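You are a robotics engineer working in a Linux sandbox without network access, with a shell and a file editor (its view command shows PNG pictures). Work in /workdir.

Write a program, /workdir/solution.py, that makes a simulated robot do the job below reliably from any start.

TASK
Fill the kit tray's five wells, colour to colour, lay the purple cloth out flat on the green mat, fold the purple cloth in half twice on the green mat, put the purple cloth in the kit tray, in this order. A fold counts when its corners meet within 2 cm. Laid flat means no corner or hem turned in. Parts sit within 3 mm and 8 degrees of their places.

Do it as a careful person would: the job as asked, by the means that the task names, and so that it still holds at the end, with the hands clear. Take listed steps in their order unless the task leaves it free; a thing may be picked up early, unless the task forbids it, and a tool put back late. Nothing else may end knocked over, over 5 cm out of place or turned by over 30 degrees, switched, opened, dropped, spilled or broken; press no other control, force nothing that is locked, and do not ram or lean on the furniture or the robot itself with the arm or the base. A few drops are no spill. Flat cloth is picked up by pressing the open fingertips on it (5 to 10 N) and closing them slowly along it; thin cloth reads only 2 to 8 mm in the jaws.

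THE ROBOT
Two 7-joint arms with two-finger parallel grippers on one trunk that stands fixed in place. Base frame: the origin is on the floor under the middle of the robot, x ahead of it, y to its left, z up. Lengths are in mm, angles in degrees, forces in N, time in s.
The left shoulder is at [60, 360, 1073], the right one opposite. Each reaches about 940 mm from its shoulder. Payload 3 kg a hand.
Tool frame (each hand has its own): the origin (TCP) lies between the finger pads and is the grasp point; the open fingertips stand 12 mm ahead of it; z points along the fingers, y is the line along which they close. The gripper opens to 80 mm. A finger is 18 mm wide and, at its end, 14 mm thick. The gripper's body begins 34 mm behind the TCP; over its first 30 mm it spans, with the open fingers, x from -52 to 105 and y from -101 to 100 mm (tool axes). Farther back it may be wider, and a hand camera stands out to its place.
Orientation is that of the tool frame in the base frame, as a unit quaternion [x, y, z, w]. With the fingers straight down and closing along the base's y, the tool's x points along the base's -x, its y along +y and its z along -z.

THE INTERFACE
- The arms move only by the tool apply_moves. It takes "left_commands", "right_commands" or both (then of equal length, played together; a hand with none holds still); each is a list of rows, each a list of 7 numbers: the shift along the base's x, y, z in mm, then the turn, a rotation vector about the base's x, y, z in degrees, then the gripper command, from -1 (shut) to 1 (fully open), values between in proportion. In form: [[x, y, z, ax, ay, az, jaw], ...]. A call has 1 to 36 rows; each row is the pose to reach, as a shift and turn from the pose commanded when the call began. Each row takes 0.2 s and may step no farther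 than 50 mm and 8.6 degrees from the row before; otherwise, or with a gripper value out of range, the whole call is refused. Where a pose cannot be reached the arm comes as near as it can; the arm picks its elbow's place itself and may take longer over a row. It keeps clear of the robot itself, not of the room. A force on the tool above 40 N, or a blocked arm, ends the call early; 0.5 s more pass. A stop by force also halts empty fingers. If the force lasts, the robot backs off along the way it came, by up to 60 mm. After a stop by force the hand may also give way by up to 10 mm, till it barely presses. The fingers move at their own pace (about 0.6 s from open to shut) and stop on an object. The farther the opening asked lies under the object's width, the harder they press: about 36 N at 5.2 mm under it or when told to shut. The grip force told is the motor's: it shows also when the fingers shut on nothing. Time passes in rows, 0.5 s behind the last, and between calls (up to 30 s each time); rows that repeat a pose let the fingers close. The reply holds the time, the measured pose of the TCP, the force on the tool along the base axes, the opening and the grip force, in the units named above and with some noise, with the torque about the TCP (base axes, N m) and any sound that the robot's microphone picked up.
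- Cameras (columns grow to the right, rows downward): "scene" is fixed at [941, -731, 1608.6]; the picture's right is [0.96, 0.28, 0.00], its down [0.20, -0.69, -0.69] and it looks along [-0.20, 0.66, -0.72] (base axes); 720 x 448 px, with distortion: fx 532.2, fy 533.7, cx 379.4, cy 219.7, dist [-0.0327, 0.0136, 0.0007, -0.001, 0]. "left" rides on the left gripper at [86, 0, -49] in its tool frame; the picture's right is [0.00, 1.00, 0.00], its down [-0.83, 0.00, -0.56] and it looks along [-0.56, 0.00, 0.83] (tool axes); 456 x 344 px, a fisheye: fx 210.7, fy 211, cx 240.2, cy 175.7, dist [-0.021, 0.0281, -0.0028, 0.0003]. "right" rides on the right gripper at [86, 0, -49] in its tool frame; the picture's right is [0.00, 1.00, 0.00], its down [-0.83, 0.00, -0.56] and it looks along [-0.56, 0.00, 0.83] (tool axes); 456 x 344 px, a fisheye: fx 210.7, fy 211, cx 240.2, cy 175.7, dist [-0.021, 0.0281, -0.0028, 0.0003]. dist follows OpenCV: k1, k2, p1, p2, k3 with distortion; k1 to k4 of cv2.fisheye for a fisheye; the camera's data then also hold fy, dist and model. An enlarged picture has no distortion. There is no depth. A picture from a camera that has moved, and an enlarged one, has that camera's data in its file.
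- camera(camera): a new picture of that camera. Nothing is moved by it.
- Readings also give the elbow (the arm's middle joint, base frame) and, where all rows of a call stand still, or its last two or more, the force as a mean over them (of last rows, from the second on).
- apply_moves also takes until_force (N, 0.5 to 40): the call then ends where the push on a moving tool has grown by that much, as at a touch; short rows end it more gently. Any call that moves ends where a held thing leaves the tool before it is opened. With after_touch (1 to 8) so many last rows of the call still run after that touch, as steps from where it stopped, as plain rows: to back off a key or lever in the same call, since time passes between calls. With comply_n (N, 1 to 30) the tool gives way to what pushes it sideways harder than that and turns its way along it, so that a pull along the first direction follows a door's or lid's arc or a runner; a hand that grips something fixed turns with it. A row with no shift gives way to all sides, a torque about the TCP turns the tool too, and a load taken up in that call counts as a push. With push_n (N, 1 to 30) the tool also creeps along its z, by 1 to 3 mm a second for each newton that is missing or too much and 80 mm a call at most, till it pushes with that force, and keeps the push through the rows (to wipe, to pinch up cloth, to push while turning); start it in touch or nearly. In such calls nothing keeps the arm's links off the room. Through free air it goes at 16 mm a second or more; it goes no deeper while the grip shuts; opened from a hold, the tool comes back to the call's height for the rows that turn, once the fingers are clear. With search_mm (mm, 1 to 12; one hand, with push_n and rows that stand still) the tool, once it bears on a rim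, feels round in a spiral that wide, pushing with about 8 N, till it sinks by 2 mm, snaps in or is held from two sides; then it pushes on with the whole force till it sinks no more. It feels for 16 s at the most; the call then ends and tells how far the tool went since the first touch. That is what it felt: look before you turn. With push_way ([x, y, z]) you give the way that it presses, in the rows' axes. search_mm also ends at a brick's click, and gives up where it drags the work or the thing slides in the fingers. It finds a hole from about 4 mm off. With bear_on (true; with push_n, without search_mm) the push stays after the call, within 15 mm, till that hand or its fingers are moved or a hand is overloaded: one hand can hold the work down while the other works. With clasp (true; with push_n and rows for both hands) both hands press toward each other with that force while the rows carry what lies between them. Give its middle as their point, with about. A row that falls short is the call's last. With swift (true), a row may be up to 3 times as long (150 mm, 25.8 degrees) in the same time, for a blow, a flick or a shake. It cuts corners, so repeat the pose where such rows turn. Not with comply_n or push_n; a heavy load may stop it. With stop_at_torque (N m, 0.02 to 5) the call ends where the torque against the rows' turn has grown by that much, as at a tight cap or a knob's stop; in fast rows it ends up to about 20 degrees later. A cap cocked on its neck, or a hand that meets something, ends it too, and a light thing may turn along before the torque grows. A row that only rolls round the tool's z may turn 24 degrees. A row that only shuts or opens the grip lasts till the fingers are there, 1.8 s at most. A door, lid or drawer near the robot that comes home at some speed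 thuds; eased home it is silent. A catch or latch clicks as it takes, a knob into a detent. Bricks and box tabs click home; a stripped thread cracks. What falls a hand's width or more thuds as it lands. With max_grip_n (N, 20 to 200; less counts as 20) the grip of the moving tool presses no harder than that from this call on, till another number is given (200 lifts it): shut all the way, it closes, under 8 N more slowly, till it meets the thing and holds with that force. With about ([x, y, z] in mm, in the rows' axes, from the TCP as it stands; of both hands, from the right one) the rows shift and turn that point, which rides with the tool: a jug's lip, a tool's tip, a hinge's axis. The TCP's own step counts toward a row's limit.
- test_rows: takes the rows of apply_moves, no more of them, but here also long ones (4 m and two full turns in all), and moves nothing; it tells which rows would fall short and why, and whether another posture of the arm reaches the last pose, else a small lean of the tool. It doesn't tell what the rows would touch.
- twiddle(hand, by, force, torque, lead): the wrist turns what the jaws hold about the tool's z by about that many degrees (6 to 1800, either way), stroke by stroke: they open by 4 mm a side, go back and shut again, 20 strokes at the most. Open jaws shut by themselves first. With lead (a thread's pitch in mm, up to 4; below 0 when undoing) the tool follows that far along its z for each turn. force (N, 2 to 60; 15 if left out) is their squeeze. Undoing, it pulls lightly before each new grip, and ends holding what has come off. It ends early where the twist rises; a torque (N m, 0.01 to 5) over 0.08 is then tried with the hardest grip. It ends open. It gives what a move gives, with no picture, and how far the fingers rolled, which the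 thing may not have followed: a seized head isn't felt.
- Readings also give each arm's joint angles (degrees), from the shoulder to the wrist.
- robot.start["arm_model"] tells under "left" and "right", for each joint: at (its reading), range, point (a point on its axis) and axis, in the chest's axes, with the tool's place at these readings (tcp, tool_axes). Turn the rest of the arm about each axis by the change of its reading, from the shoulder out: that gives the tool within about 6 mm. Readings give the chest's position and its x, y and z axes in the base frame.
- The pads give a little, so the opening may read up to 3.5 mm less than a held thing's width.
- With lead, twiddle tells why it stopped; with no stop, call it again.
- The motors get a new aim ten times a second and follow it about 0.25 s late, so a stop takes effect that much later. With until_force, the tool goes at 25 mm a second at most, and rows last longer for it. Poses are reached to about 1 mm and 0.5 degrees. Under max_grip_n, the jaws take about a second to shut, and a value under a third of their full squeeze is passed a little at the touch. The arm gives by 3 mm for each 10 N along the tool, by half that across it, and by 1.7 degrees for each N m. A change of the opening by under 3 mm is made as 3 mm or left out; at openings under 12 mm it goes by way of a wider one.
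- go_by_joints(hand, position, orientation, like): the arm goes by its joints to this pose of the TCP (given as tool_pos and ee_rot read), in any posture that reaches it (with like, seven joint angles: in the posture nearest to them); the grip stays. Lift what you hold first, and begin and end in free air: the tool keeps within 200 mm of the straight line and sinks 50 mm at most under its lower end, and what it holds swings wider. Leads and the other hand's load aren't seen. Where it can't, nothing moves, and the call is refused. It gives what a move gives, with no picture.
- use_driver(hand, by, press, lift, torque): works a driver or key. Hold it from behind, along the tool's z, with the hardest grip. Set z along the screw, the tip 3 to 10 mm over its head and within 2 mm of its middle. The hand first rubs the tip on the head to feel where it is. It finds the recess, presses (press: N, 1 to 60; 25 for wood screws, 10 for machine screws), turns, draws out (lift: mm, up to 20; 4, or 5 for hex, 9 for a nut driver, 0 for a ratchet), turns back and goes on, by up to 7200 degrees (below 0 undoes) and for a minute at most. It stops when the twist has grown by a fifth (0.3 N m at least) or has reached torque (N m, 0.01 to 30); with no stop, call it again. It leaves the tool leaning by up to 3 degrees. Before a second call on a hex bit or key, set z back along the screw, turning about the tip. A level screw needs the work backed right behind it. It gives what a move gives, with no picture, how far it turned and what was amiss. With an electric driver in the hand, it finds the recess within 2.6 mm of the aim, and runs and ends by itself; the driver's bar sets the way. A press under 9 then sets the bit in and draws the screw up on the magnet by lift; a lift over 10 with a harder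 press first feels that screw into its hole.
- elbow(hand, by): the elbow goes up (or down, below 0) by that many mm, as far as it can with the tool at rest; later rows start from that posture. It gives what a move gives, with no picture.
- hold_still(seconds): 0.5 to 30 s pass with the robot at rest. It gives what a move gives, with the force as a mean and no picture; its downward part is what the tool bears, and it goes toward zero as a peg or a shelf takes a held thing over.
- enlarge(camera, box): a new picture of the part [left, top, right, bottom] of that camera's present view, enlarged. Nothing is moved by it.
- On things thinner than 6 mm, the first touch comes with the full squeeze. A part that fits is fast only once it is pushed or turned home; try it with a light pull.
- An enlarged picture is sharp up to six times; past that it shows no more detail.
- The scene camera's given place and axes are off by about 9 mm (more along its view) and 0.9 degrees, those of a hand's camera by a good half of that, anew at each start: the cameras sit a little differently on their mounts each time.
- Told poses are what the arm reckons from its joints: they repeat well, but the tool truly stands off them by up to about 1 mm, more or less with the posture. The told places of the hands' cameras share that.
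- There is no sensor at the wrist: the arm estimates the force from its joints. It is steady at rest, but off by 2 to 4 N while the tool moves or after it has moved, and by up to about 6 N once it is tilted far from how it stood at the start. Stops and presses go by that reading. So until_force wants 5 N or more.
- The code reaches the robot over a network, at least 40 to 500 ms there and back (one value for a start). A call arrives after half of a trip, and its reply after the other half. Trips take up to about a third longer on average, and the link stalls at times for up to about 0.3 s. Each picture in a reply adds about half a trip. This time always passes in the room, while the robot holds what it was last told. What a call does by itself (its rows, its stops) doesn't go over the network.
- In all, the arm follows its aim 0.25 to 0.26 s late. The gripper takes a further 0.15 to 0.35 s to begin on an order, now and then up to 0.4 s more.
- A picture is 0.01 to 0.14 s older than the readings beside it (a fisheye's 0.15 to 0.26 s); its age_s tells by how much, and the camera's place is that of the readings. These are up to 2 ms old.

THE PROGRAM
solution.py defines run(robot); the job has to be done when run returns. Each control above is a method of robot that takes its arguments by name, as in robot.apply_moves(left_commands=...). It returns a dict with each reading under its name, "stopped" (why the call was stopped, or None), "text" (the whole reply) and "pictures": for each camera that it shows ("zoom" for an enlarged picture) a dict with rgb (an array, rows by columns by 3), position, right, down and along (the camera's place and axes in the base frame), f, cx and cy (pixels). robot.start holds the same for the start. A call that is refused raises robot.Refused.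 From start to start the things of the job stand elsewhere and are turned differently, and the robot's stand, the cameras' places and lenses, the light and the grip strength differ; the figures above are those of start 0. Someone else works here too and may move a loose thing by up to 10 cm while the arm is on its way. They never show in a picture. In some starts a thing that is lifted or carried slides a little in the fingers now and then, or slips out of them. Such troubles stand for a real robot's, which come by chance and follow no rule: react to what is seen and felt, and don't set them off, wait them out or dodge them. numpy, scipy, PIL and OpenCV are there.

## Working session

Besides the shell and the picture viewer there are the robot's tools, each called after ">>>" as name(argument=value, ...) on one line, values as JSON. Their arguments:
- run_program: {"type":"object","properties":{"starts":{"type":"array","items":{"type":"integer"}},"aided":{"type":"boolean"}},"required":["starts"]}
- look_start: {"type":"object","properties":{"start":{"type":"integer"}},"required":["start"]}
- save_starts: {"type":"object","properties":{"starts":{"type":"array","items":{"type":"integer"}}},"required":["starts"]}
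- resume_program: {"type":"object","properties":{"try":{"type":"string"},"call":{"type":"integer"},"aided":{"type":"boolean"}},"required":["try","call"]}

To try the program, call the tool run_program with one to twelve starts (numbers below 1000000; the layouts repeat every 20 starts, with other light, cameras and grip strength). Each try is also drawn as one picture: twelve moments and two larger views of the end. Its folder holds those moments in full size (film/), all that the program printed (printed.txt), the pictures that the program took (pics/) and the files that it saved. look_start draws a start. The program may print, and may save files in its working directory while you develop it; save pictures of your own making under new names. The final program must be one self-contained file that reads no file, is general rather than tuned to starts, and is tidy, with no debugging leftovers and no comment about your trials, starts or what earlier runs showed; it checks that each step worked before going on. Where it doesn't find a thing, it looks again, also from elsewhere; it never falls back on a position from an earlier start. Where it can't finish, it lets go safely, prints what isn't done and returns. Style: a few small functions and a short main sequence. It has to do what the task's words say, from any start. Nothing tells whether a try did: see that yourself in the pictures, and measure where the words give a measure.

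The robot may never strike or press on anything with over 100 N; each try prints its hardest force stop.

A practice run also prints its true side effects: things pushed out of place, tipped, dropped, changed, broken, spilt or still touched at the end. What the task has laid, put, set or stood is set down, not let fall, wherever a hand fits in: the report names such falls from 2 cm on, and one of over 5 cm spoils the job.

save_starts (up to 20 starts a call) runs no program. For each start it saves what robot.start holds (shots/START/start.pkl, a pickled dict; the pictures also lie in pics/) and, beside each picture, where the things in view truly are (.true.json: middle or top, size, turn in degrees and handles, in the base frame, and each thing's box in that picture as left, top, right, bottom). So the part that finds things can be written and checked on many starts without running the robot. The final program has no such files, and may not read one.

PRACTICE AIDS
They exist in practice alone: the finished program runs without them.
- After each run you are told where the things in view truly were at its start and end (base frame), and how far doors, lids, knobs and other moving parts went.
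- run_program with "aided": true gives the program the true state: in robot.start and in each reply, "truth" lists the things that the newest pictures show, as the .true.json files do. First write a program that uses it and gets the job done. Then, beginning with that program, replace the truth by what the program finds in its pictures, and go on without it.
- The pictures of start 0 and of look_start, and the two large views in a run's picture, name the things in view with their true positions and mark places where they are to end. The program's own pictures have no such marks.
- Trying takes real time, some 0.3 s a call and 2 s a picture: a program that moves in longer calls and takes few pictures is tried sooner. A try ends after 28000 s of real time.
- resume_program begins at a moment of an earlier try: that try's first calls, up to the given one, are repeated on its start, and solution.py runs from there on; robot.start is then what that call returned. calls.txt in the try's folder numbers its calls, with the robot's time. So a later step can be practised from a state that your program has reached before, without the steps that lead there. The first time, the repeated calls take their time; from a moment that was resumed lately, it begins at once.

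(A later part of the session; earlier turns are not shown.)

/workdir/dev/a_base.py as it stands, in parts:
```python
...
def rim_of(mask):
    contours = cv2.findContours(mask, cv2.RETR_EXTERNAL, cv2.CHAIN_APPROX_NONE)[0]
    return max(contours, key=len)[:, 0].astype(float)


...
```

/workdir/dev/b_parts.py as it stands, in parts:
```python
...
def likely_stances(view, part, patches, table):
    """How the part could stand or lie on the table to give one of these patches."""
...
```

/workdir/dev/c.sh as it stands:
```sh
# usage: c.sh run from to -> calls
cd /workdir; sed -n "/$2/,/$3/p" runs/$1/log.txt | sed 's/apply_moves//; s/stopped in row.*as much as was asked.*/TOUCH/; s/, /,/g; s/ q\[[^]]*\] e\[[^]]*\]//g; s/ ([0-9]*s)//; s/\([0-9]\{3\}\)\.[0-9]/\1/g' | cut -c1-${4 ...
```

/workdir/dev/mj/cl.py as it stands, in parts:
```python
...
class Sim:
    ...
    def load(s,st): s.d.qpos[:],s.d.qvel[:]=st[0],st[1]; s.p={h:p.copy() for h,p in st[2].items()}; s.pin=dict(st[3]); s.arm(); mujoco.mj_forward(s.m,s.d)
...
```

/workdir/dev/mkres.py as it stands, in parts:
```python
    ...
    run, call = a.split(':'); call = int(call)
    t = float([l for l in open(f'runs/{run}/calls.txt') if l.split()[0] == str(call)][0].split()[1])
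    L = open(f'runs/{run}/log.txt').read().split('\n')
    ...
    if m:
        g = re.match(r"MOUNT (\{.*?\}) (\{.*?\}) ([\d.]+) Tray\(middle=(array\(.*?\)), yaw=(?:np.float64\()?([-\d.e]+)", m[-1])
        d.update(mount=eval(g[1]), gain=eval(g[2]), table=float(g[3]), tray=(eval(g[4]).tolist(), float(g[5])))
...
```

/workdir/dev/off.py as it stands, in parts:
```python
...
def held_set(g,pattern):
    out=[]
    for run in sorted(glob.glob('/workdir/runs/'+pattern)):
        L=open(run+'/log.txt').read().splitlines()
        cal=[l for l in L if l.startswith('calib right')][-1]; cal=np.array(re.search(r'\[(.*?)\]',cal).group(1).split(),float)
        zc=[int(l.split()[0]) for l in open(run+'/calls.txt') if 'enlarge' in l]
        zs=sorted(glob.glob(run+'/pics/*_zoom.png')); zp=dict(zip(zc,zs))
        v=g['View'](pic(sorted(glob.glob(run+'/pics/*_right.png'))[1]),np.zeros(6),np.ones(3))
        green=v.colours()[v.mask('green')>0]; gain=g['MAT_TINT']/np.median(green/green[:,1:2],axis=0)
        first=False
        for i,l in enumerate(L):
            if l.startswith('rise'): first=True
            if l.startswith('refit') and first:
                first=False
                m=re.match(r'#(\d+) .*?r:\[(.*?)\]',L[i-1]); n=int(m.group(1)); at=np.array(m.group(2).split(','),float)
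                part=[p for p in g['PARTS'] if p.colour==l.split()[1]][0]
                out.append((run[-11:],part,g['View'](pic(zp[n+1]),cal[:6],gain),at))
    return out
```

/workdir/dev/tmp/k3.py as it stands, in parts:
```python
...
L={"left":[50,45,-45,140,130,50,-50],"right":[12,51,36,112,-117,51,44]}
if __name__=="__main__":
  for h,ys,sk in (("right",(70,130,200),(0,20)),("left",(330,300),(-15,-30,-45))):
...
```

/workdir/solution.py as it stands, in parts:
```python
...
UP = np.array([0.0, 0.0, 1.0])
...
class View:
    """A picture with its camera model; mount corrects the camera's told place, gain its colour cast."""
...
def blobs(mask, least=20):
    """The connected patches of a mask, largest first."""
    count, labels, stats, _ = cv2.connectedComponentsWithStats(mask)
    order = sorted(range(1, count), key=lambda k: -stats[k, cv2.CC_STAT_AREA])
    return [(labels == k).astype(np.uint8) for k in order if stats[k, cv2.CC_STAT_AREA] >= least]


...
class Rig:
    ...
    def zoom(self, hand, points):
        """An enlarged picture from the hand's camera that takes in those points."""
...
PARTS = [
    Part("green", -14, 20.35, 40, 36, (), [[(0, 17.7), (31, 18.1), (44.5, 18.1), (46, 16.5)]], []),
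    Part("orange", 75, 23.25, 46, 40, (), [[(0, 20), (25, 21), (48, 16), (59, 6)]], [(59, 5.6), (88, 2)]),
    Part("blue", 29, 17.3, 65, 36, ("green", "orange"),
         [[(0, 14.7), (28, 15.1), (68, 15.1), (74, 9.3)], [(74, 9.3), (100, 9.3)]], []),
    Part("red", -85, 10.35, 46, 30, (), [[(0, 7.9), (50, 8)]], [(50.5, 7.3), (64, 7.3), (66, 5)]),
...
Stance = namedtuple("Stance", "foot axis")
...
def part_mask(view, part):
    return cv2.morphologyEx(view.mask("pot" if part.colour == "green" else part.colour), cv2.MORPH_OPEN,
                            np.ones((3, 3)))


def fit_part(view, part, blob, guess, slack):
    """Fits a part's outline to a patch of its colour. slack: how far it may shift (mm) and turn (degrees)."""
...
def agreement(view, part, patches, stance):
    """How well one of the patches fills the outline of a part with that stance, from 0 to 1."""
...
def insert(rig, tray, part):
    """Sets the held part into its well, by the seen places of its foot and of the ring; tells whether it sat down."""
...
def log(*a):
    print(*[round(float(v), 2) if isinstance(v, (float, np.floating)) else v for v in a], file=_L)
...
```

View /workdir/dev/s1.png

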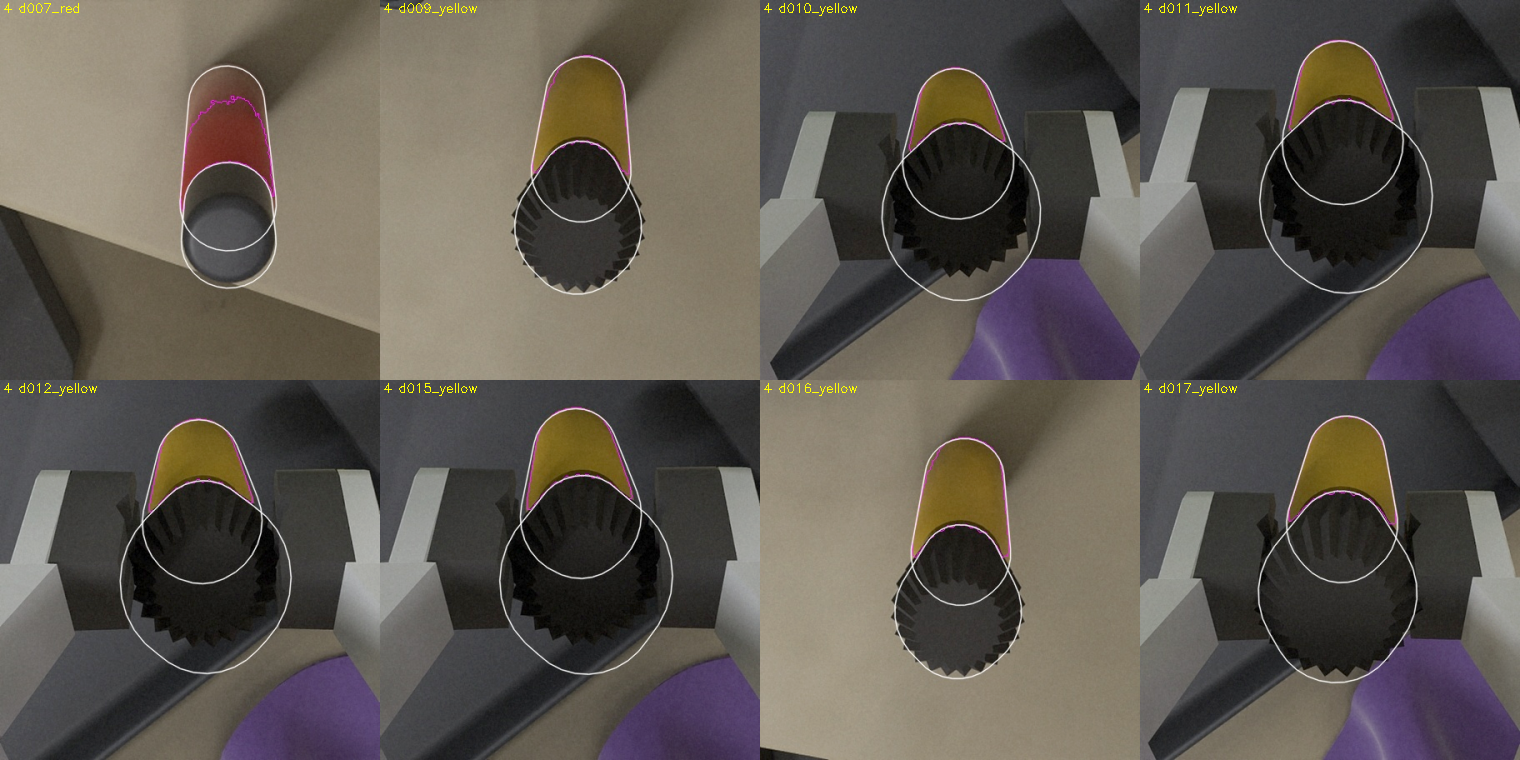

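```bash
cd /workdir; cat > dev/held.py <<'EOF'
import sys, re, glob, json, os
sys.path.insert(0, '/workdir'); os.chdir('/tmp/t')
from solution import *
from PIL import Image
def cases(run):
    run = '/workdir/runs/' + run
    L = open(run + '/log.txt').read().split('\n')
    enl = [int(l.split()[0]) for l in open(run + '/calls.txt') if 'enlarge' in l]
    zs = sorted(glob.glob(run + '/pics/*zoom.png'))
    m = [l for l in L if l.startswith('MOUNT')][0]
    g = re.match(r"MOUNT (\{.*?\}) (\{.*?\}) ([\d.]+)", m); mount, gain, table = eval(g[1]), eval(g[2]), float(g[3])
    for i, l in enumerate(L):
        if l.startswith('MOUNT'): break
        q = re.match(r'#(\d+) t=.* r:(\[.*?\]) F.*? w([\d.]+)', l)
        if q: n, tcp, w = int(q[1]), np.array(eval(q[2])), float(q[3])
        if l.startswith('refit') and n + 1 in enl:
            f = zs[enl.index(n + 1)]; pic = json.load(open(f[:-3] + 'json')); pic['rgb'] = np.array(Image.open(f).convert('RGB'))
            dep = next((float(x.split()[1]) for x in L[i:i + 8] if x.startswith('depth')), None)
            yield View(pic, np.array(mount['right']), np.array(gain['right'])), next(p for p in PARTS if p.colour == l.split()[1]), tcp, w, dep, table, l
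if __name__ == '__main__':
    import solution
    for run in sys.argv[1:]:
        for view, part, tcp, w, dep, table, l in cases(run):
            if w > 70: continue
            guess = Stance(tcp - part.grip * UP, UP)
            blob = blobs(part_mask(view, part))[0]
            out = []
            for H in ((3, 3, 0.1, 3, 3, 0.1), (3, 3, 10, 3, 3, 0.1), (1, 1, 10, 3, 3, 0.1)):
                solution.HELD = H
                s = fit_part(view, part, blob, guess, H)
                out += [s.foot - guess.foot, s.axis[:2], round(float(agreement(view, part, [blob], s)), 2), '|']
            print(run[-3:], part.colour[:3], dep, *out)
EOF
python3 dev/held.py 049_start2 049_start3 049_start4 049_start16
```

```text
rt2 gre 17.15 [-0.39 -0.56  0.  ] [0.01 0.01] 0.98 | [-0.39 -0.56  0.  ] [0.01 0.01] 0.98 | [-0.39 -0.56  0.01] [0.01 0.01] 0.98 |
rt2 ora 16.38 [-0.04 -0.62 -0.13] [-0.01  0.  ] 0.95 | [-0.18 -0.6  -1.09] [-0.02 -0.  ] 0.96 | [-0.18 -0.6  -1.06] [-0.02 -0.  ] 0.96 |
rt2 blu 17.48 [ 0.34 -0.49 -0.13] [0.01 0.01] 0.97 | [ 0.31 -0.53 -0.81] [0.   0.01] 0.98 | [ 0.31 -0.53 -0.81] [0.   0.01] 0.98 |
rt2 red 16.14 [ 0.63 -0.33  0.01] [-0.01 -0.01] 0.93 | [ 0.78 -0.23  0.69] [-0.01 -0.  ] 0.92 | [ 0.78 -0.24  0.68] [-0.01 -0.  ] 0.92 |
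rt2 yel 16.35 [0.35 0.2  0.  ] [-0.   -0.02] 0.94 | [ 0.3   0.14 -0.44] [-0.   -0.02] 0.94 | [ 0.32  0.16 -0.27] [-0.   -0.02] 0.94 |
rt3 gre 17.34 [ 0.83 -0.16 -0.07] [0.01 0.01] 0.97 | [ 0.8  -0.17 -0.38] [0.   0.01] 0.97 | [ 0.8  -0.17 -0.41] [0.   0.01] 0.97 |
rt3 ora 17.55 [-0.56  0.5   0.12] [-0.02 -0.  ] 0.97 | [-0.43  0.49  0.72] [-0.02 -0.  ] 0.97 | [-0.41  0.5   0.78] [-0.02 -0.  ] 0.96 |
rt3 blu 17.12 [-0.09 -0.32 -0.35] [0.02 0.02] 0.97 | [-0.13 -0.38 -1.55] [0.01 0.01] 0.98 | [-0.13 -0.38 -1.56] [0.01 0.01] 0.98 |
rt3 red 15.9 [ 1.54  0.7  -0.03] [-0. -0.] 0.89 | [ 0.81  0.37 -2.89] [-0.01 -0.01] 0.91 | [ 0.79  0.37 -2.94] [-0.01 -0.01] 0.9 |
rt3 yel 16.08 [ 0.93  0.44 -0.01] [-0.01 -0.01] 0.93 | [ 0.85  0.36 -0.64] [-0.01 -0.01] 0.94 | [ 0.85  0.36 -0.63] [-0.01 -0.01] 0.94 |
rt4 gre 16.87 [ 1.79  0.29 -0.03] [ 0.01 -0.  ] 0.95 | [ 1.77  0.28 -0.22] [ 0. -0.] 0.95 | [ 1.77  0.28 -0.28] [ 0. -0.] 0.95 |
rt4 ora 16.46 [-0.46 -0.06  0.08] [-0.01 -0.  ] 0.97 | [-0.4  -0.08  0.54] [-0.01 -0.  ] 0.97 | [-0.39 -0.08  0.55] [-0.01 -0.  ] 0.97 |
rt4 blu 15.28 [ 0.74  1.22 -0.24] [0.02 0.01] 0.95 | [ 0.7   1.01 -3.04] [0.01 0.  ] 0.98 | [ 0.69  1.   -3.08] [0.01 0.  ] 0.98 |
rt4 red 16.92 [1.13 1.01 0.02] [-0.01 -0.01] 0.92 | [1.37 1.15 1.13] [-0.01 -0.  ] 0.92 | [1.28 1.1  0.72] [-0.01 -0.  ] 0.92 |
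rt4 yel None [-7.68 -4.66  0.53] [0.11 0.06] 0.88 | [ -9.72  -6.51 -10.93] [0.1  0.04] 0.94 | [-9.49 -6.31 -9.58] [0.1  0.05] 0.93 |
rt4 yel 2.79 [-2.36  2.19  0.04] [ 0.04 -0.03] 0.88 | [ -3.57   1.47 -11.45] [ 0.03 -0.05] 0.94 | [ -3.53   1.5  -11.02] [ 0.03 -0.05] 0.94 |
rt4 yel 2.69 [-2.25  3.07  0.04] [ 0.03 -0.04] 0.88 | [ -3.44   2.37 -11.89] [ 0.02 -0.06] 0.94 | [ -3.4    2.4  -11.41] [ 0.02 -0.06] 0.94 |
rt4 yel 2.76 [-1.64  3.67  0.07] [ 0.03 -0.05] 0.88 | [ -2.9    3.09 -12.1 ] [ 0.02 -0.07] 0.94 | [ -2.86   3.1  -11.68] [ 0.02 -0.07] 0.94 |
rt4 yel 2.76 [-1.14  4.27  0.07] [ 0.02 -0.06] 0.88 | [ -2.26   3.72 -12.08] [ 0.01 -0.08] 0.94 | [ -2.23   3.74 -11.69] [ 0.01 -0.08] 0.94 |
rt4 yel 2.76 [-1.68  5.65  0.17] [ 0.02 -0.07] 0.87 | [ -2.75   5.21 -11.18] [ 0.01 -0.09] 0.94 | [ -2.7    5.22 -10.57] [ 0.01 -0.09] 0.94 |
rt4 yel 17.42 [1.06 0.55 0.01] [-0.01 -0.  ] 0.94 | [1.13 0.65 0.79] [-0.01  0.  ] 0.94 | [1.11 0.62 0.56] [-0.01  0.  ] 0.94 |
t16 gre 17.28 [ 0.69 -0.2   0.25] [-0.01  0.01] 0.96 | [ 0.79 -0.08  2.1 ] [0.03 0.01] 0.96 | [ 0.78 -0.08  2.06] [0.03 0.01] 0.96 |
t16 ora 16.54 [0.82 0.23 0.18] [-0.   -0.01] 0.91 | [1.07 0.21 2.04] [ 0.01 -0.01] 0.92 | [1.06 0.22 2.  ] [ 0.01 -0.01] 0.92 |
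t16 blu 16.46 [ 0.26  0.45 -0.02] [0.01 0.01] 0.98 | [ 0.25  0.45 -0.12] [0.01 0.01] 0.98 | [ 0.24  0.44 -0.15] [0.01 0.01] 0.98 |
t16 red 16.88 [1.1  0.4  0.05] [-0.01 -0.  ] 0.93 | [1.9  0.92 3.79] [0. 0.] 0.92 | [1.77 0.83 3.16] [0. 0.] 0.93 |
t16 yel 16.72 [-0.3  -0.08  0.01] [0.01 0.  ] 0.94 | [-0.18  0.06  1.06] [0.01 0.  ] 0.94 | [-0.19  0.04  0.92] [0.01 0.  ] 0.94 |
```

```bash
cd /workdir; cat > dev/surv.py <<'EOF'
from held import *
run, a, b, colour = '/workdir/runs/' + sys.argv[1], int(sys.argv[2]), int(sys.argv[3]), sys.argv[4]
L = open(run + '/log.txt').read().split('\n')
enl = [int(l.split()[0]) for l in open(run + '/calls.txt') if 'enlarge' in l]
zs = sorted(glob.glob(run + '/pics/*zoom.png'))
g = re.match(r"MOUNT (\{.*?\}) (\{.*?\}) ([\d.]+)", [l for l in L if l.startswith('MOUNT')][0]); mount, gain, table = eval(g[1]), eval(g[2]), float(g[3])
part = next(p for p in PARTS if p.colour == colour); seen = []; ims = []; gs = []
for n, f in zip(enl, zs):
    if not a <= n <= b: continue
    pic = json.load(open(f[:-3] + 'json')); pic['rgb'] = np.array(Image.open(f).convert('RGB'))
    v = View(pic, np.array(mount['right']), np.array(gain['right'])); ps = blobs(part_mask(v, part))[:5]; seen.append((v, ps))
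    gs += likely_stances(v, part, ps, table)
    im = pic['rgb'].copy()
    for p in ps:
        for q in rim_of(p).astype(int): im[q[1], q[0]] = (0, 255, 255)
    k = 500 / max(im.shape); im = cv2.resize(im, None, fx=k, fy=k, interpolation=cv2.INTER_AREA); c = np.zeros((500, 500, 3), np.uint8); c[:im.shape[0], :im.shape[1]] = im; ims.append(c)
for s in gs: print(s.foot, s.axis, [round(float(agreement(v, part, ps, s)), 2) for v, ps in seen])
while len(ims) % 4: ims.append(ims[0] * 0)
cv2.imwrite('/workdir/dev/s.png', np.vstack([np.hstack(ims[i:i + 4]) for i in range(0, len(ims), 4)])[..., ::-1])
EOF
cd dev; python3 surv.py 049_start2 94 113 red
```

```text
[ 595.42 -138.81  741.54] [ 0. -0.  1.] [0.56, 0.6, 0.43, 0.16, 0.0, 0.0, 0.0, 0.0, 0.54, 0.6]
[ 596.66 -137.9   749.55] [-0.98 -0.22  0.  ] [0.45, 0.12, 0.1, 0.01, 0.0, 0.0, 0.0, 0.0, 0.43, 0.12]
[ 557.23 -147.18  749.55] [0.97 0.24 0.  ] [0.5, 0.15, 0.15, 0.04, 0.0, 0.0, 0.0, 0.0, 0.48, 0.15]
[ 594.09 -137.34  741.54] [ 0. -0.  1.] [0.52, 0.61, 0.33, 0.13, 0.0, 0.0, 0.0, 0.0, 0.51, 0.61]
[ 596.18 -143.04  749.55] [-0.52  0.85  0.  ] [0.15, 0.54, 0.12, 0.03, 0.0, 0.0, 0.0, 0.0, 0.14, 0.55]
[ 576.16 -110.61  749.54] [ 0.52 -0.85  0.  ] [0.16, 0.63, 0.18, 0.04, 0.0, 0.0, 0.0, 0.0, 0.14, 0.63]
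[ 595.69 -141.28  741.54] [0. 0. 1.] [0.56, 0.56, 0.46, 0.13, 0.0, 0.0, 0.0, 0.0, 0.54, 0.56]
[ 589.27 -171.17  749.53] [0.29 0.96 0.  ] [0.11, 0.12, 0.46, 0.04, 0.0, 0.0, 0.0, 0.0, 0.09, 0.11]
[ 597.03 -120.47  749.55] [-0.15 -0.99  0.  ] [0.15, 0.2, 0.39, 0.04, 0.0, 0.0, 0.0, 0.0, 0.13, 0.2]
[ 858.04 -195.13  741.56] [ 0. -0.  1.] [0.0, 0.0, 0.0, 0.24, 0.14, 0.12, 0.09, 0.0, 0.0, 0.0]
[ 887.93 -156.84  749.56] [-0.05 -1.    0.  ] [0.0, 0.0, 0.0, 0.28, 0.21, 0.27, 0.18, 0.0, 0.0, 0.0]
[ 883.6  -232.61  749.55] [ 0.07  1.   -0.  ] [0.0, 0.0, 0.0, 0.28, 0.32, 0.15, 0.1, 0.0, 0.0, 0.0]
[ 595.09 -140.43  741.55] [ 0. -0.  1.] [0.55, 0.58, 0.44, 0.16, 0.0, 0.0, 0.0, 0.0, 0.54, 0.58]
[ 624.17 -130.88  749.55] [-0.86 -0.51  0.  ] [0.1, 0.07, 0.17, 0.04, 0.0, 0.0, 0.0, 0.0, 0.09, 0.07]
[ 581.09 -156.43  749.55] [ 0.86  0.51 -0.  ] [0.11, 0.07, 0.19, 0.04, 0.0, 0.0, 0.0, 0.0, 0.09, 0.07]
[ 857.05 -183.02  741.56] [ 0. -0.  1.] [0.0, 0.0, 0.0, 0.11, 0.26, 0.02, 0.02, 0.0, 0.0, 0.0]
[ 910.87 -176.69  749.55] [-0.67 -0.74  0.  ] [0.0, 0.0, 0.0, 0.19, 0.31, 0.11, 0.0, 0.0, 0.0, 0.0]
[ 865.6  -236.44  749.55] [ 0.54  0.84 -0.  ] [0.0, 0.0, 0.0, 0.12, 0.28, 0.07, 0.0, 0.0, 0.0, 0.0]
[ 788.39 -496.49  741.58] [0. 0. 1.] [0.0, 0.0, 0.0, 0.0, 0.0, 0.26, 0.1, 0.0, 0.0, 0.0]
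[ 817.1  -498.02  749.6 ] [-0.93 -0.38 -0.  ] [0.0, 0.0, 0.0, 0.0, 0.0, 0.25, 0.27, 0.0, 0.0, 0.0]
[ 771.66 -520.92  749.58] [0.88 0.48 0.  ] [0.0, 0.0, 0.0, 0.0, 0.0, 0.29, 0.29, 0.0, 0.0, 0.0]
[ 850.19 -210.09  741.56] [-0.  0.  1.] [0.0, 0.0, 0.0, 0.06, 0.0, 0.19, 0.08, 0.0, 0.0, 0.0]
[ 888.34 -212.06  749.55] [-0.01  1.    0.  ] [0.0, 0.0, 0.0, 0.26, 0.27, 0.25, 0.15, 0.0, 0.0, 0.0]
[ 887.27 -149.65  749.55] [ 0.02 -1.   -0.  ] [0.0, 0.0, 0.0, 0.17, 0.11, 0.27, 0.17, 0.0, 0.0, 0.0]
[ 801.33 -513.74  741.58] [0. 0. 1.] [0.0, 0.0, 0.0, 0.0, 0.0, 0.26, 0.17, 0.0, 0.0, 0.0]
[ 825.91 -502.81  749.58] [-1.    0.08 -0.  ] [0.0, 0.0, 0.0, 0.0, 0.0, 0.26, 0.29, 0.0, 0.0, 0.0]
[ 777.24 -498.73  749.58] [ 1.   -0.09  0.  ] [0.0, 0.0, 0.0, 0.0, 0.0, 0.3, 0.3, 0.0, 0.0, 0.0]
[ 858.62 -221.64  741.56] [ 0. -0.  1.] [0.0, 0.0, 0.0, 0.0, 0.0, 0.06, 0.22, 0.0, 0.0, 0.0]
[ 909.88 -167.49  749.55] [-0.95 -0.3   0.  ] [0.0, 0.0, 0.0, 0.03, 0.0, 0.18, 0.3, 0.0, 0.0, 0.0]
[ 840.34 -187.73  749.55] [ 0.97  0.26 -0.  ] [0.0, 0.0, 0.0, 0.03, 0.0, 0.13, 0.27, 0.0, 0.0, 0.0]
[ 594.89 -139.15  741.54] [ 0. -0.  1.] [0.56, 0.6, 0.41, 0.16, 0.0, 0.0, 0.0, 0.0, 0.54, 0.6]
[ 594.57 -137.24  749.55] [-0.96 -0.28  0.  ] [0.45, 0.1, 0.07, 0.0, 0.0, 0.0, 0.0, 0.0, 0.43, 0.1]
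[ 555.95 -148.73  749.55] [0.96 0.3  0.  ] [0.51, 0.16, 0.13, 0.04, 0.0, 0.0, 0.0, 0.0, 0.51, 0.16]
[ 593.96 -137.34  741.54] [ 0. -0.  1.] [0.52, 0.61, 0.32, 0.13, 0.0, 0.0, 0.0, 0.0, 0.51, 0.61]
[ 596.65 -142.04  749.55] [-0.55  0.83  0.  ] [0.14, 0.55, 0.12, 0.04, 0.0, 0.0, 0.0, 0.0, 0.13, 0.55]
[ 575.24 -109.25  749.55] [ 0.53 -0.85  0.  ] [0.16, 0.62, 0.18, 0.04, 0.0, 0.0, 0.0, 0.0, 0.14, 0.63]
```

View /workdir/dev/s.png

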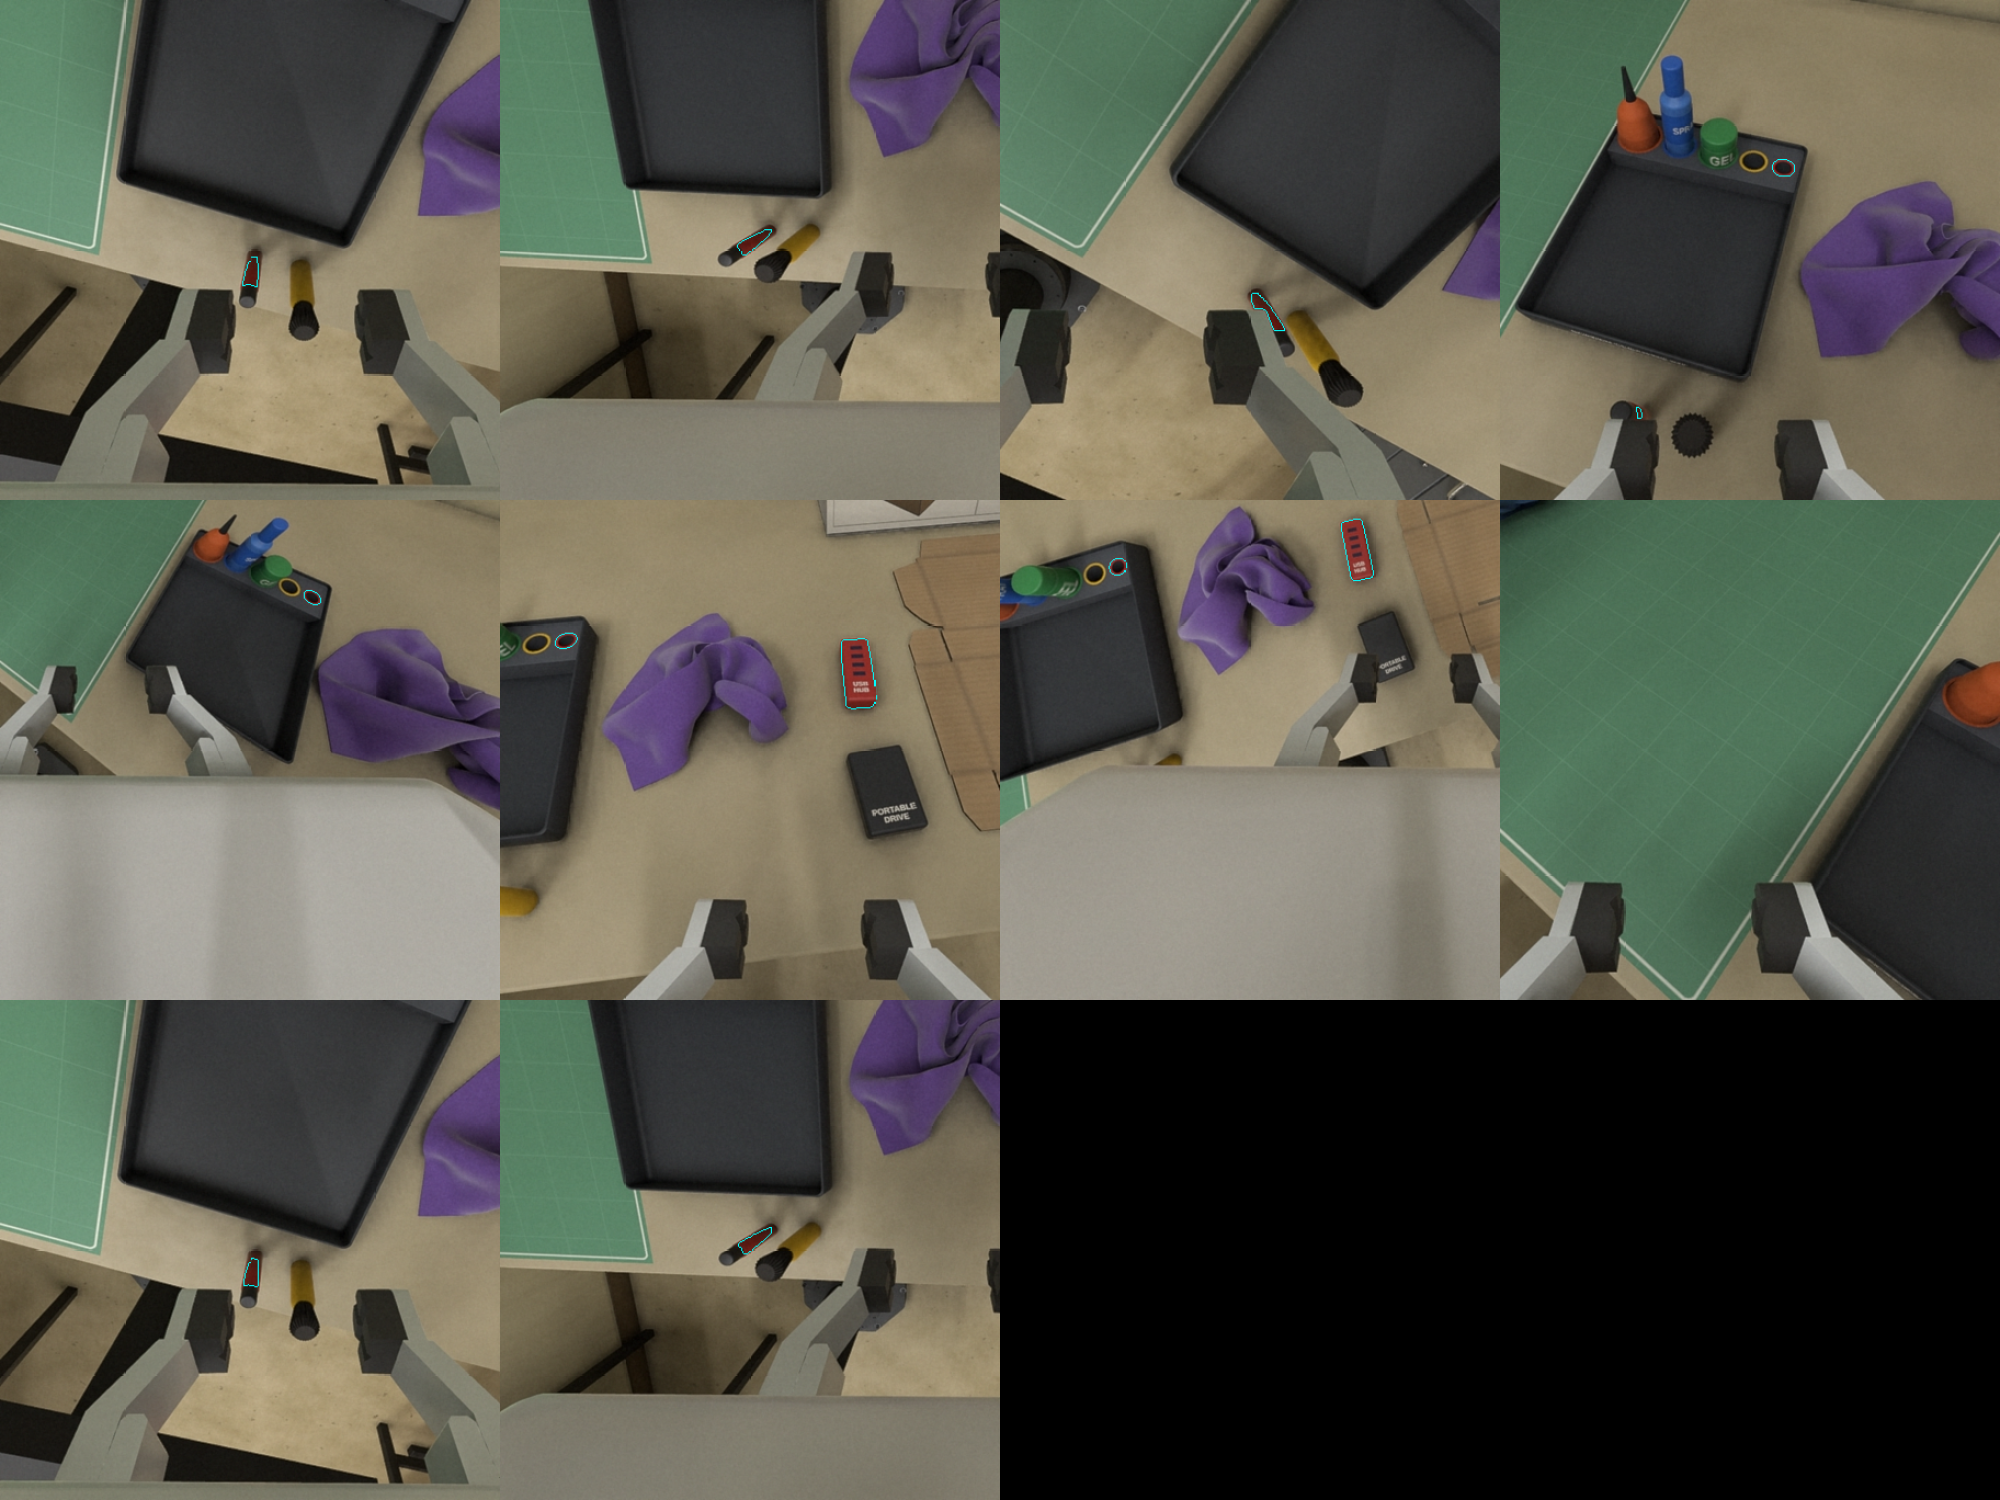

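```bash
cd /workdir && wc -l dev/*.py && cat dev/a_base.py
```

```text
   289 dev/a_base.py
   406 dev/b_parts.py
    63 dev/base.py
    75 dev/bot0.py
   401 dev/c_cloth.py
   169 dev/c_try.py
    35 dev/chain.py
    20 dev/col.py
    15 dev/col2.py
    17 dev/dsheet.py
    58 dev/fit1.py
    32 dev/held.py
    10 dev/k2.py
    38 dev/kin.py
    46 dev/lib0.py
     9 dev/m.py
     8 dev/m_parts.py
     6 dev/m_r.py
    18 dev/mkres.py
     9 dev/mont.py
    25 dev/off.py
     1 dev/r_tab.py
    19 dev/sheet.py
    19 dev/surv.py
     8 dev/t1.py
    31 dev/t2.py
    15 dev/tr.py
    99 dev/z_dev.py
  1941 total
"""Pack the cleaning kit: five parts into their wells, then the purple cloth laid flat, folded twice and put in."""
from collections import namedtuple

import cv2
import numpy as np
from scipy.ndimage import gaussian_filter1d, map_coordinates, minimum_filter1d
from scipy.optimize import least_squares
from scipy.spatial.transform import Rotation

HANDS = ("left", "right")
UP = np.array([0.0, 0.0, 1.0])
CAMERA_AHEAD = {"left": 180.0, "right": -180.0}  # the roll that puts a hand's camera on its far side
LOOK_DOWN = 34.0                                 # the tilt at which that camera looks straight down
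PARKED = {"left": [520, 560, 1050, 23, 20, 180], "right": [560, -380, 1050, 0, 20, -180]}
UPRIGHT_ARM = [0, 0, 0, 120, 0, 75, -170]        # joint angles of either arm's usual posture


class Trouble(Exception):
    """A step could not be done."""


# ---------------------------------------------------------------- geometry

def unit(v):
    v = np.asarray(v, float)
    return v / np.linalg.norm(v, axis=-1, keepdims=True)


def dist(a, b):
    return np.linalg.norm(np.asarray(a, float) - b, axis=-1)


def wrap(angle):
    return (angle + 180.0) % 360.0 - 180.0


def bearing(v):
    return float(np.degrees(np.arctan2(v[1], v[0])))


def toward(angle):
    return np.stack([np.cos(np.radians(angle)), np.sin(np.radians(angle))], -1)


def at_height(points, z):
    points = np.asarray(points, float)[..., :2]
    return np.concatenate([points, np.full(points.shape[:-1] + (1,), float(z))], -1)


def raised(pose, rise):
    return np.r_[pose[:2], pose[2] + rise, pose[3:]]


def around(centre, radius):
    """Points on the ball of that radius, to frame a picture."""
    return np.asarray(centre, float) + radius * np.vstack([np.eye(3), -np.eye(3)])


def attitude(heading, tilt, roll):
    """Fingers down, leaning by tilt toward heading, rolled about their own axis."""
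    return Rotation.from_euler("ZYZ", [heading, 180.0 - tilt, roll], degrees=True)


class Frame(namedtuple("Frame", "middle yaw size", defaults=[None])):
    """Level axes on the table, and the rectangle of that size round their origin."""

    def place(self, x, y):
        return self.middle + np.multiply.outer(x, toward(self.yaw)) + np.multiply.outer(y, toward(self.yaw + 90))

    def local(self, points):
        return (np.asarray(points)[..., :2] - self.middle) @ toward(self.yaw + np.array([0, 90])).T

    def corners(self):
        """Near right, far right, far left, near left."""
        return self.place(*(np.array([[-1, -1], [1, -1], [1, 1], [-1, 1]]) * self.size / 2).T)

    def border(self, count=30):
        corners = self.corners()
        return np.linspace(corners, np.roll(corners, -1, 0), count, endpoint=False).reshape(-1, 2)


# ---------------------------------------------------------------- pictures

HUES = {"red": (-14, 13, 0.38), "orange": (11, 29, 0.55), "yellow": (34, 60, 0.56), "green": (90, 175, 0.2),
        "blue": (198, 240, 0.27), "purple": (247, 310, 0.2)}  # hue from, hue to, least saturation
MAT_TINT = np.array([0.68, 1.0, 0.80])


class View:
    """A picture with its camera model; mount corrects the camera's told place, gain its colour cast."""

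    def __init__(self, pic, mount, gain):
        self.pic, self.gain = pic, gain
        axes = np.array([pic["right"], pic["down"], pic["along"]], float).T
        self.origin = np.array(pic["position"], float) + axes @ mount[:3]
        self.axes = axes @ Rotation.from_rotvec(mount[3:], degrees=True).as_matrix()
        self.K = np.array([[pic["f"], 0, pic["cx"]], [0, pic.get("fy", pic["f"]), pic["cy"]], [0, 0, 1.0]])
        self.fisheye = pic.get("model") == "fisheye"
        self.lens = np.array(pic.get("dist", np.zeros(5)), float)
        self.size = np.array(np.shape(pic["rgb"])[1::-1])

    def on_plane(self, pixels, z):
        undistort = cv2.fisheye.undistortPoints if self.fisheye else cv2.undistortPoints
        flat = undistort(np.asarray(pixels, float).reshape(-1, 1, 2), self.K, self.lens).reshape(-1, 2)
        rays = np.c_[flat, np.ones(len(flat))] @ self.axes.T
        return self.origin + rays * (z - self.origin[2]) / np.minimum(rays[:, 2:], -1e-3)

    def pixels(self, points):
        local = (np.asarray(points, float) - self.origin) @ self.axes
        flat = local[..., :2] / np.maximum(local[..., 2:], 1e-3)
        r = np.maximum(np.linalg.norm(flat, axis=-1, keepdims=True), 1e-9)
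        if self.fisheye:
            a = np.arctan(r)
            flat = flat * a * (1 + sum(k * a ** (2 * i + 2) for i, k in enumerate(self.lens))) / r
        else:
            flat = flat * (1 + self.lens[0] * r ** 2 + self.lens[1] * r ** 4)
        return flat * np.diag(self.K)[:2] + self.K[:2, 2]

    def sample(self, image, points):
        """The values of image where those points show."""
        px = self.pixels(points)
        return map_coordinates(image.astype(np.float32), [px[..., 1], px[..., 0]], order=1)

    def colours(self, blur=0.8):
        rgb = np.asarray(self.pic["rgb"], np.float32) * np.float32(self.gain / 255)
        return cv2.GaussianBlur(rgb, (0, 0), blur) + 1e-3

    def mask(self, colour):
        """Where that colour shows; "mat" and "pot" are the bluer and the purer green."""
        rgb = self.colours(1.3 if colour in ("mat", "pot") else 0.8)
        hue, saturation, value = cv2.split(cv2.cvtColor(rgb, cv2.COLOR_RGB2HSV))
        low, high, least = HUES.get(colour, HUES["green"])
        mask = ((hue - low) % 360 < high - low) & (saturation > least) & (saturation * value > 0.035)
        if colour in ("mat", "pot"):
            mask &= (rgb[..., 2] < 0.93 * MAT_TINT[2] * rgb[..., 1]) == (colour == "pot")
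        return mask.astype(np.uint8)


def blobs(mask, least=20):
    """The connected patches of a mask, largest first."""
    count, labels, stats, _ = cv2.connectedComponentsWithStats(mask)
    order = sorted(range(1, count), key=lambda k: -stats[k, cv2.CC_STAT_AREA])
    return [(labels == k).astype(np.uint8) for k in order if stats[k, cv2.CC_STAT_AREA] >= least]


def rim_of(mask):
    contours = cv2.findContours(mask, cv2.RETR_EXTERNAL, cv2.CHAIN_APPROX_NONE)[0]
    return max(contours, key=len)[:, 0].astype(float)


# ---------------------------------------------------------------- the robot

class Rig:
    """The two arms and their cameras. A pose is [x, y, z, heading, tilt, roll, opening]."""

    def __init__(self, robot):
        self.robot, self.reading = robot, robot.start
        self.angles = {h: self.read_angles(h, np.zeros(3)) for h in HANDS}
        self.opening = {h: float(self.reading[h + "_width"]) for h in HANDS}
        self.mount = {h: np.zeros(6) for h in HANDS}
        self.gain = {h: np.ones(3) for h in HANDS}
        chest = np.array(self.reading["chest position"], float)
        self.shoulder = {h: chest + robot.start["arm_model"][h]["point"][0] for h in HANDS}
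        self.lens = {h: self.in_tool_frame(h, robot.start["pictures"][h]) for h in HANDS}
        self.table = 740.0  # a first guess, measured along with the cameras' mounts

    def read_angles(self, hand, near):
        back = self.turn(hand).inv()
        return least_squares(lambda a: np.r_[(attitude(*a) * back).as_rotvec(degrees=True), (a - near) / 30], near).x

    def in_tool_frame(self, hand, pic):
        back = self.turn(hand).inv()
        axes = {k: back.apply(np.array(pic[k], float)) for k in ("right", "down", "along")}
        return dict(pic, position=back.apply(pic["position"] - self.at(hand)), **axes)

    def at(self, hand):
        return np.array(self.reading[hand + "_tool_pos"], float)

    def turn(self, hand):
        return Rotation.from_quat(self.reading[hand + "_ee_rot"])

    def pose(self, hand):
        return np.r_[self.at(hand), self.angles[hand], self.opening[hand]]

    def width(self, hand):
        return self.reading[hand + "_width"]

    def radial(self, hand, point):
        return bearing(np.asarray(point)[:2] - self.shoulder[hand][:2])

    def spare_reach(self, hand, pose):
        """How much farther the wrist could stretch from the shoulder at this pose."""
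        along = attitude(*pose[3:6]).apply(UP)
        out = np.asarray(pose[:3], float) - 207 * along - self.shoulder[hand]
        return 716 - np.linalg.norm(out - 88 * unit(out - (out @ along) * along))

    def rows(self, hand, path):
        back = self.turn(hand).inv()
        return [np.r_[p[:3] - self.at(hand), (attitude(*p[3:6]) * back).as_rotvec(degrees=True),
                      np.clip(p[6] / 40 - 1, -1, 1)].tolist() for p in np.asarray(path, float)]

    def paths(self, ways, step=45.0, rest=0):
        """Rows that take each hand through its waypoints, easing in and out. What a waypoint leaves out stays."""
        knots = {}
        for hand, way in ways.items():
            points = [self.pose(hand)]
            for point in way:
                points.append(np.r_[point, points[-1][len(point):]])
            knots[hand] = np.array(points)
        legs = [np.diff(points, axis=0) for points in knots.values()]
        cost = np.max([np.maximum(dist(d[:, :3], 0) / step, np.abs(d[:, 3:6]).sum(1) / 7.5) for d in legs], axis=0)
        clock = np.r_[0, np.cumsum(np.maximum(cost, 1e-3))]
        count = int(np.ceil(clock[-1]))
        pace = np.r_[1, 2, np.full(count - 2, 3), 2, 1] if count > 2 else np.ones(count)
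        times = np.r_[np.cumsum(pace) / pace.sum(), np.ones(rest)] * clock[-1]
        return {h: np.array([np.interp(times, clock, column) for column in points.T]).T for h, points in knots.items()}

    def can_reach(self, hand, *way):
        path = self.paths({hand: way})[hand]
        rows = self.rows(hand, path[::-(len(path) // 36 + 1)][::-1])
        return "every row is in reach" in self.robot.test_rows(**{hand + "_commands": rows})["text"]

    def play(self, paths, **options):
        """Runs the hands through their rows of poses; tells why they did not get there, if so."""
        for first in range(0, len(next(iter(paths.values()))), 36):
            piece = {h: np.array(path[first:first + 36], float) for h, path in paths.items()}
            commands = {h + "_commands": self.rows(h, path) for h, path in piece.items()}
            self.reading = self.robot.apply_moves(**commands, **options)
            why = self.reading["stopped"] or next((key for key in self.reading if "out of reach" in key), None)
            for hand, path in piece.items():
                near = min(path[::-1, 3:6], key=lambda a: (attitude(*a) * self.turn(hand).inv()).magnitude())
                self.angles[hand] = self.read_angles(hand, near) if why else path[-1, 3:6]
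                self.opening[hand] = path[-1, 6]
            if why:
                return why
        return None

    def move(self, ways, step=45.0, rest=0, **options):
        return self.play(self.paths(ways, step, rest), **options)

    def go(self, hand, *way, **options):
        return self.move({hand: way}, **options)

    def swing(self, hand, pose, posture):
        """Takes a hand through free air to a pose, with its joints as near to that posture as they can be."""
        self.reading = self.robot.go_by_joints(hand=hand, position=[float(v) for v in pose[:3]], like=posture,
                                               orientation=attitude(*pose[3:6]).as_quat().tolist())
        self.angles[hand] = self.read_angles(hand, np.array(pose[3:6], float))

    def park(self, *hands):
        for hand in hands:
            if self.at(hand)[2] < self.table + 160:
                self.go(hand, at_height(self.at(hand), self.table + 170))
            if dist(self.pose(hand)[:6], PARKED[hand]) > 10:
                self.swing(hand, PARKED[hand], UPRIGHT_ARM)

    def jaws(self, hands, opening, rows=4, **options):
        return self.play({h: [np.r_[self.pose(h)[:6], opening]] * rows for h in hands}, **options)

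    def view(self, hand, pic):
        return View(pic, self.mount[hand], self.gain[hand])

    def look(self, hand):
        return self.view(hand, self.robot.camera(camera=hand)["pictures"][hand])

    def zoom(self, hand, points):
        """An enlarged picture from the hand's camera that takes in those points."""
        lens, turn = self.lens[hand], self.turn(hand)
        axes = {k: turn.apply(lens[k]) for k in ("right", "down", "along")}
        whole = self.view(hand, dict(lens, position=self.at(hand) + turn.apply(lens["position"]), **axes))
        px = whole.pixels(np.reshape(points, (-1, 3)))
        low = np.clip(px.min(0) - 3, 0, whole.size - 30)
        high = np.clip(px.max(0) + 3, low + 30, whole.size)
        reply = self.robot.enlarge(camera=hand, box=[int(v) for v in (*low, *high)])
        return self.view(hand, reply["pictures"]["zoom"])

    def eye_pose(self, hand, eye, heading, tilt=LOOK_DOWN):
        """The pose that brings the hand's camera to that place."""
        angles = [heading, tilt, CAMERA_AHEAD[hand]]
        return np.r_[eye - attitude(*angles).apply(self.lens[hand]["position"]), angles]

    def balance(self, hand):
        """Takes the colour cast out of a camera's pictures by the mat's green."""
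        self.gain[hand] = np.ones(3)
        view = self.look(hand)
        green = view.colours()[view.mask("green") > 0]
        if len(green) > 2000:
            self.gain[hand] = MAT_TINT / np.median(green / green[:, 1:2], axis=0)
```

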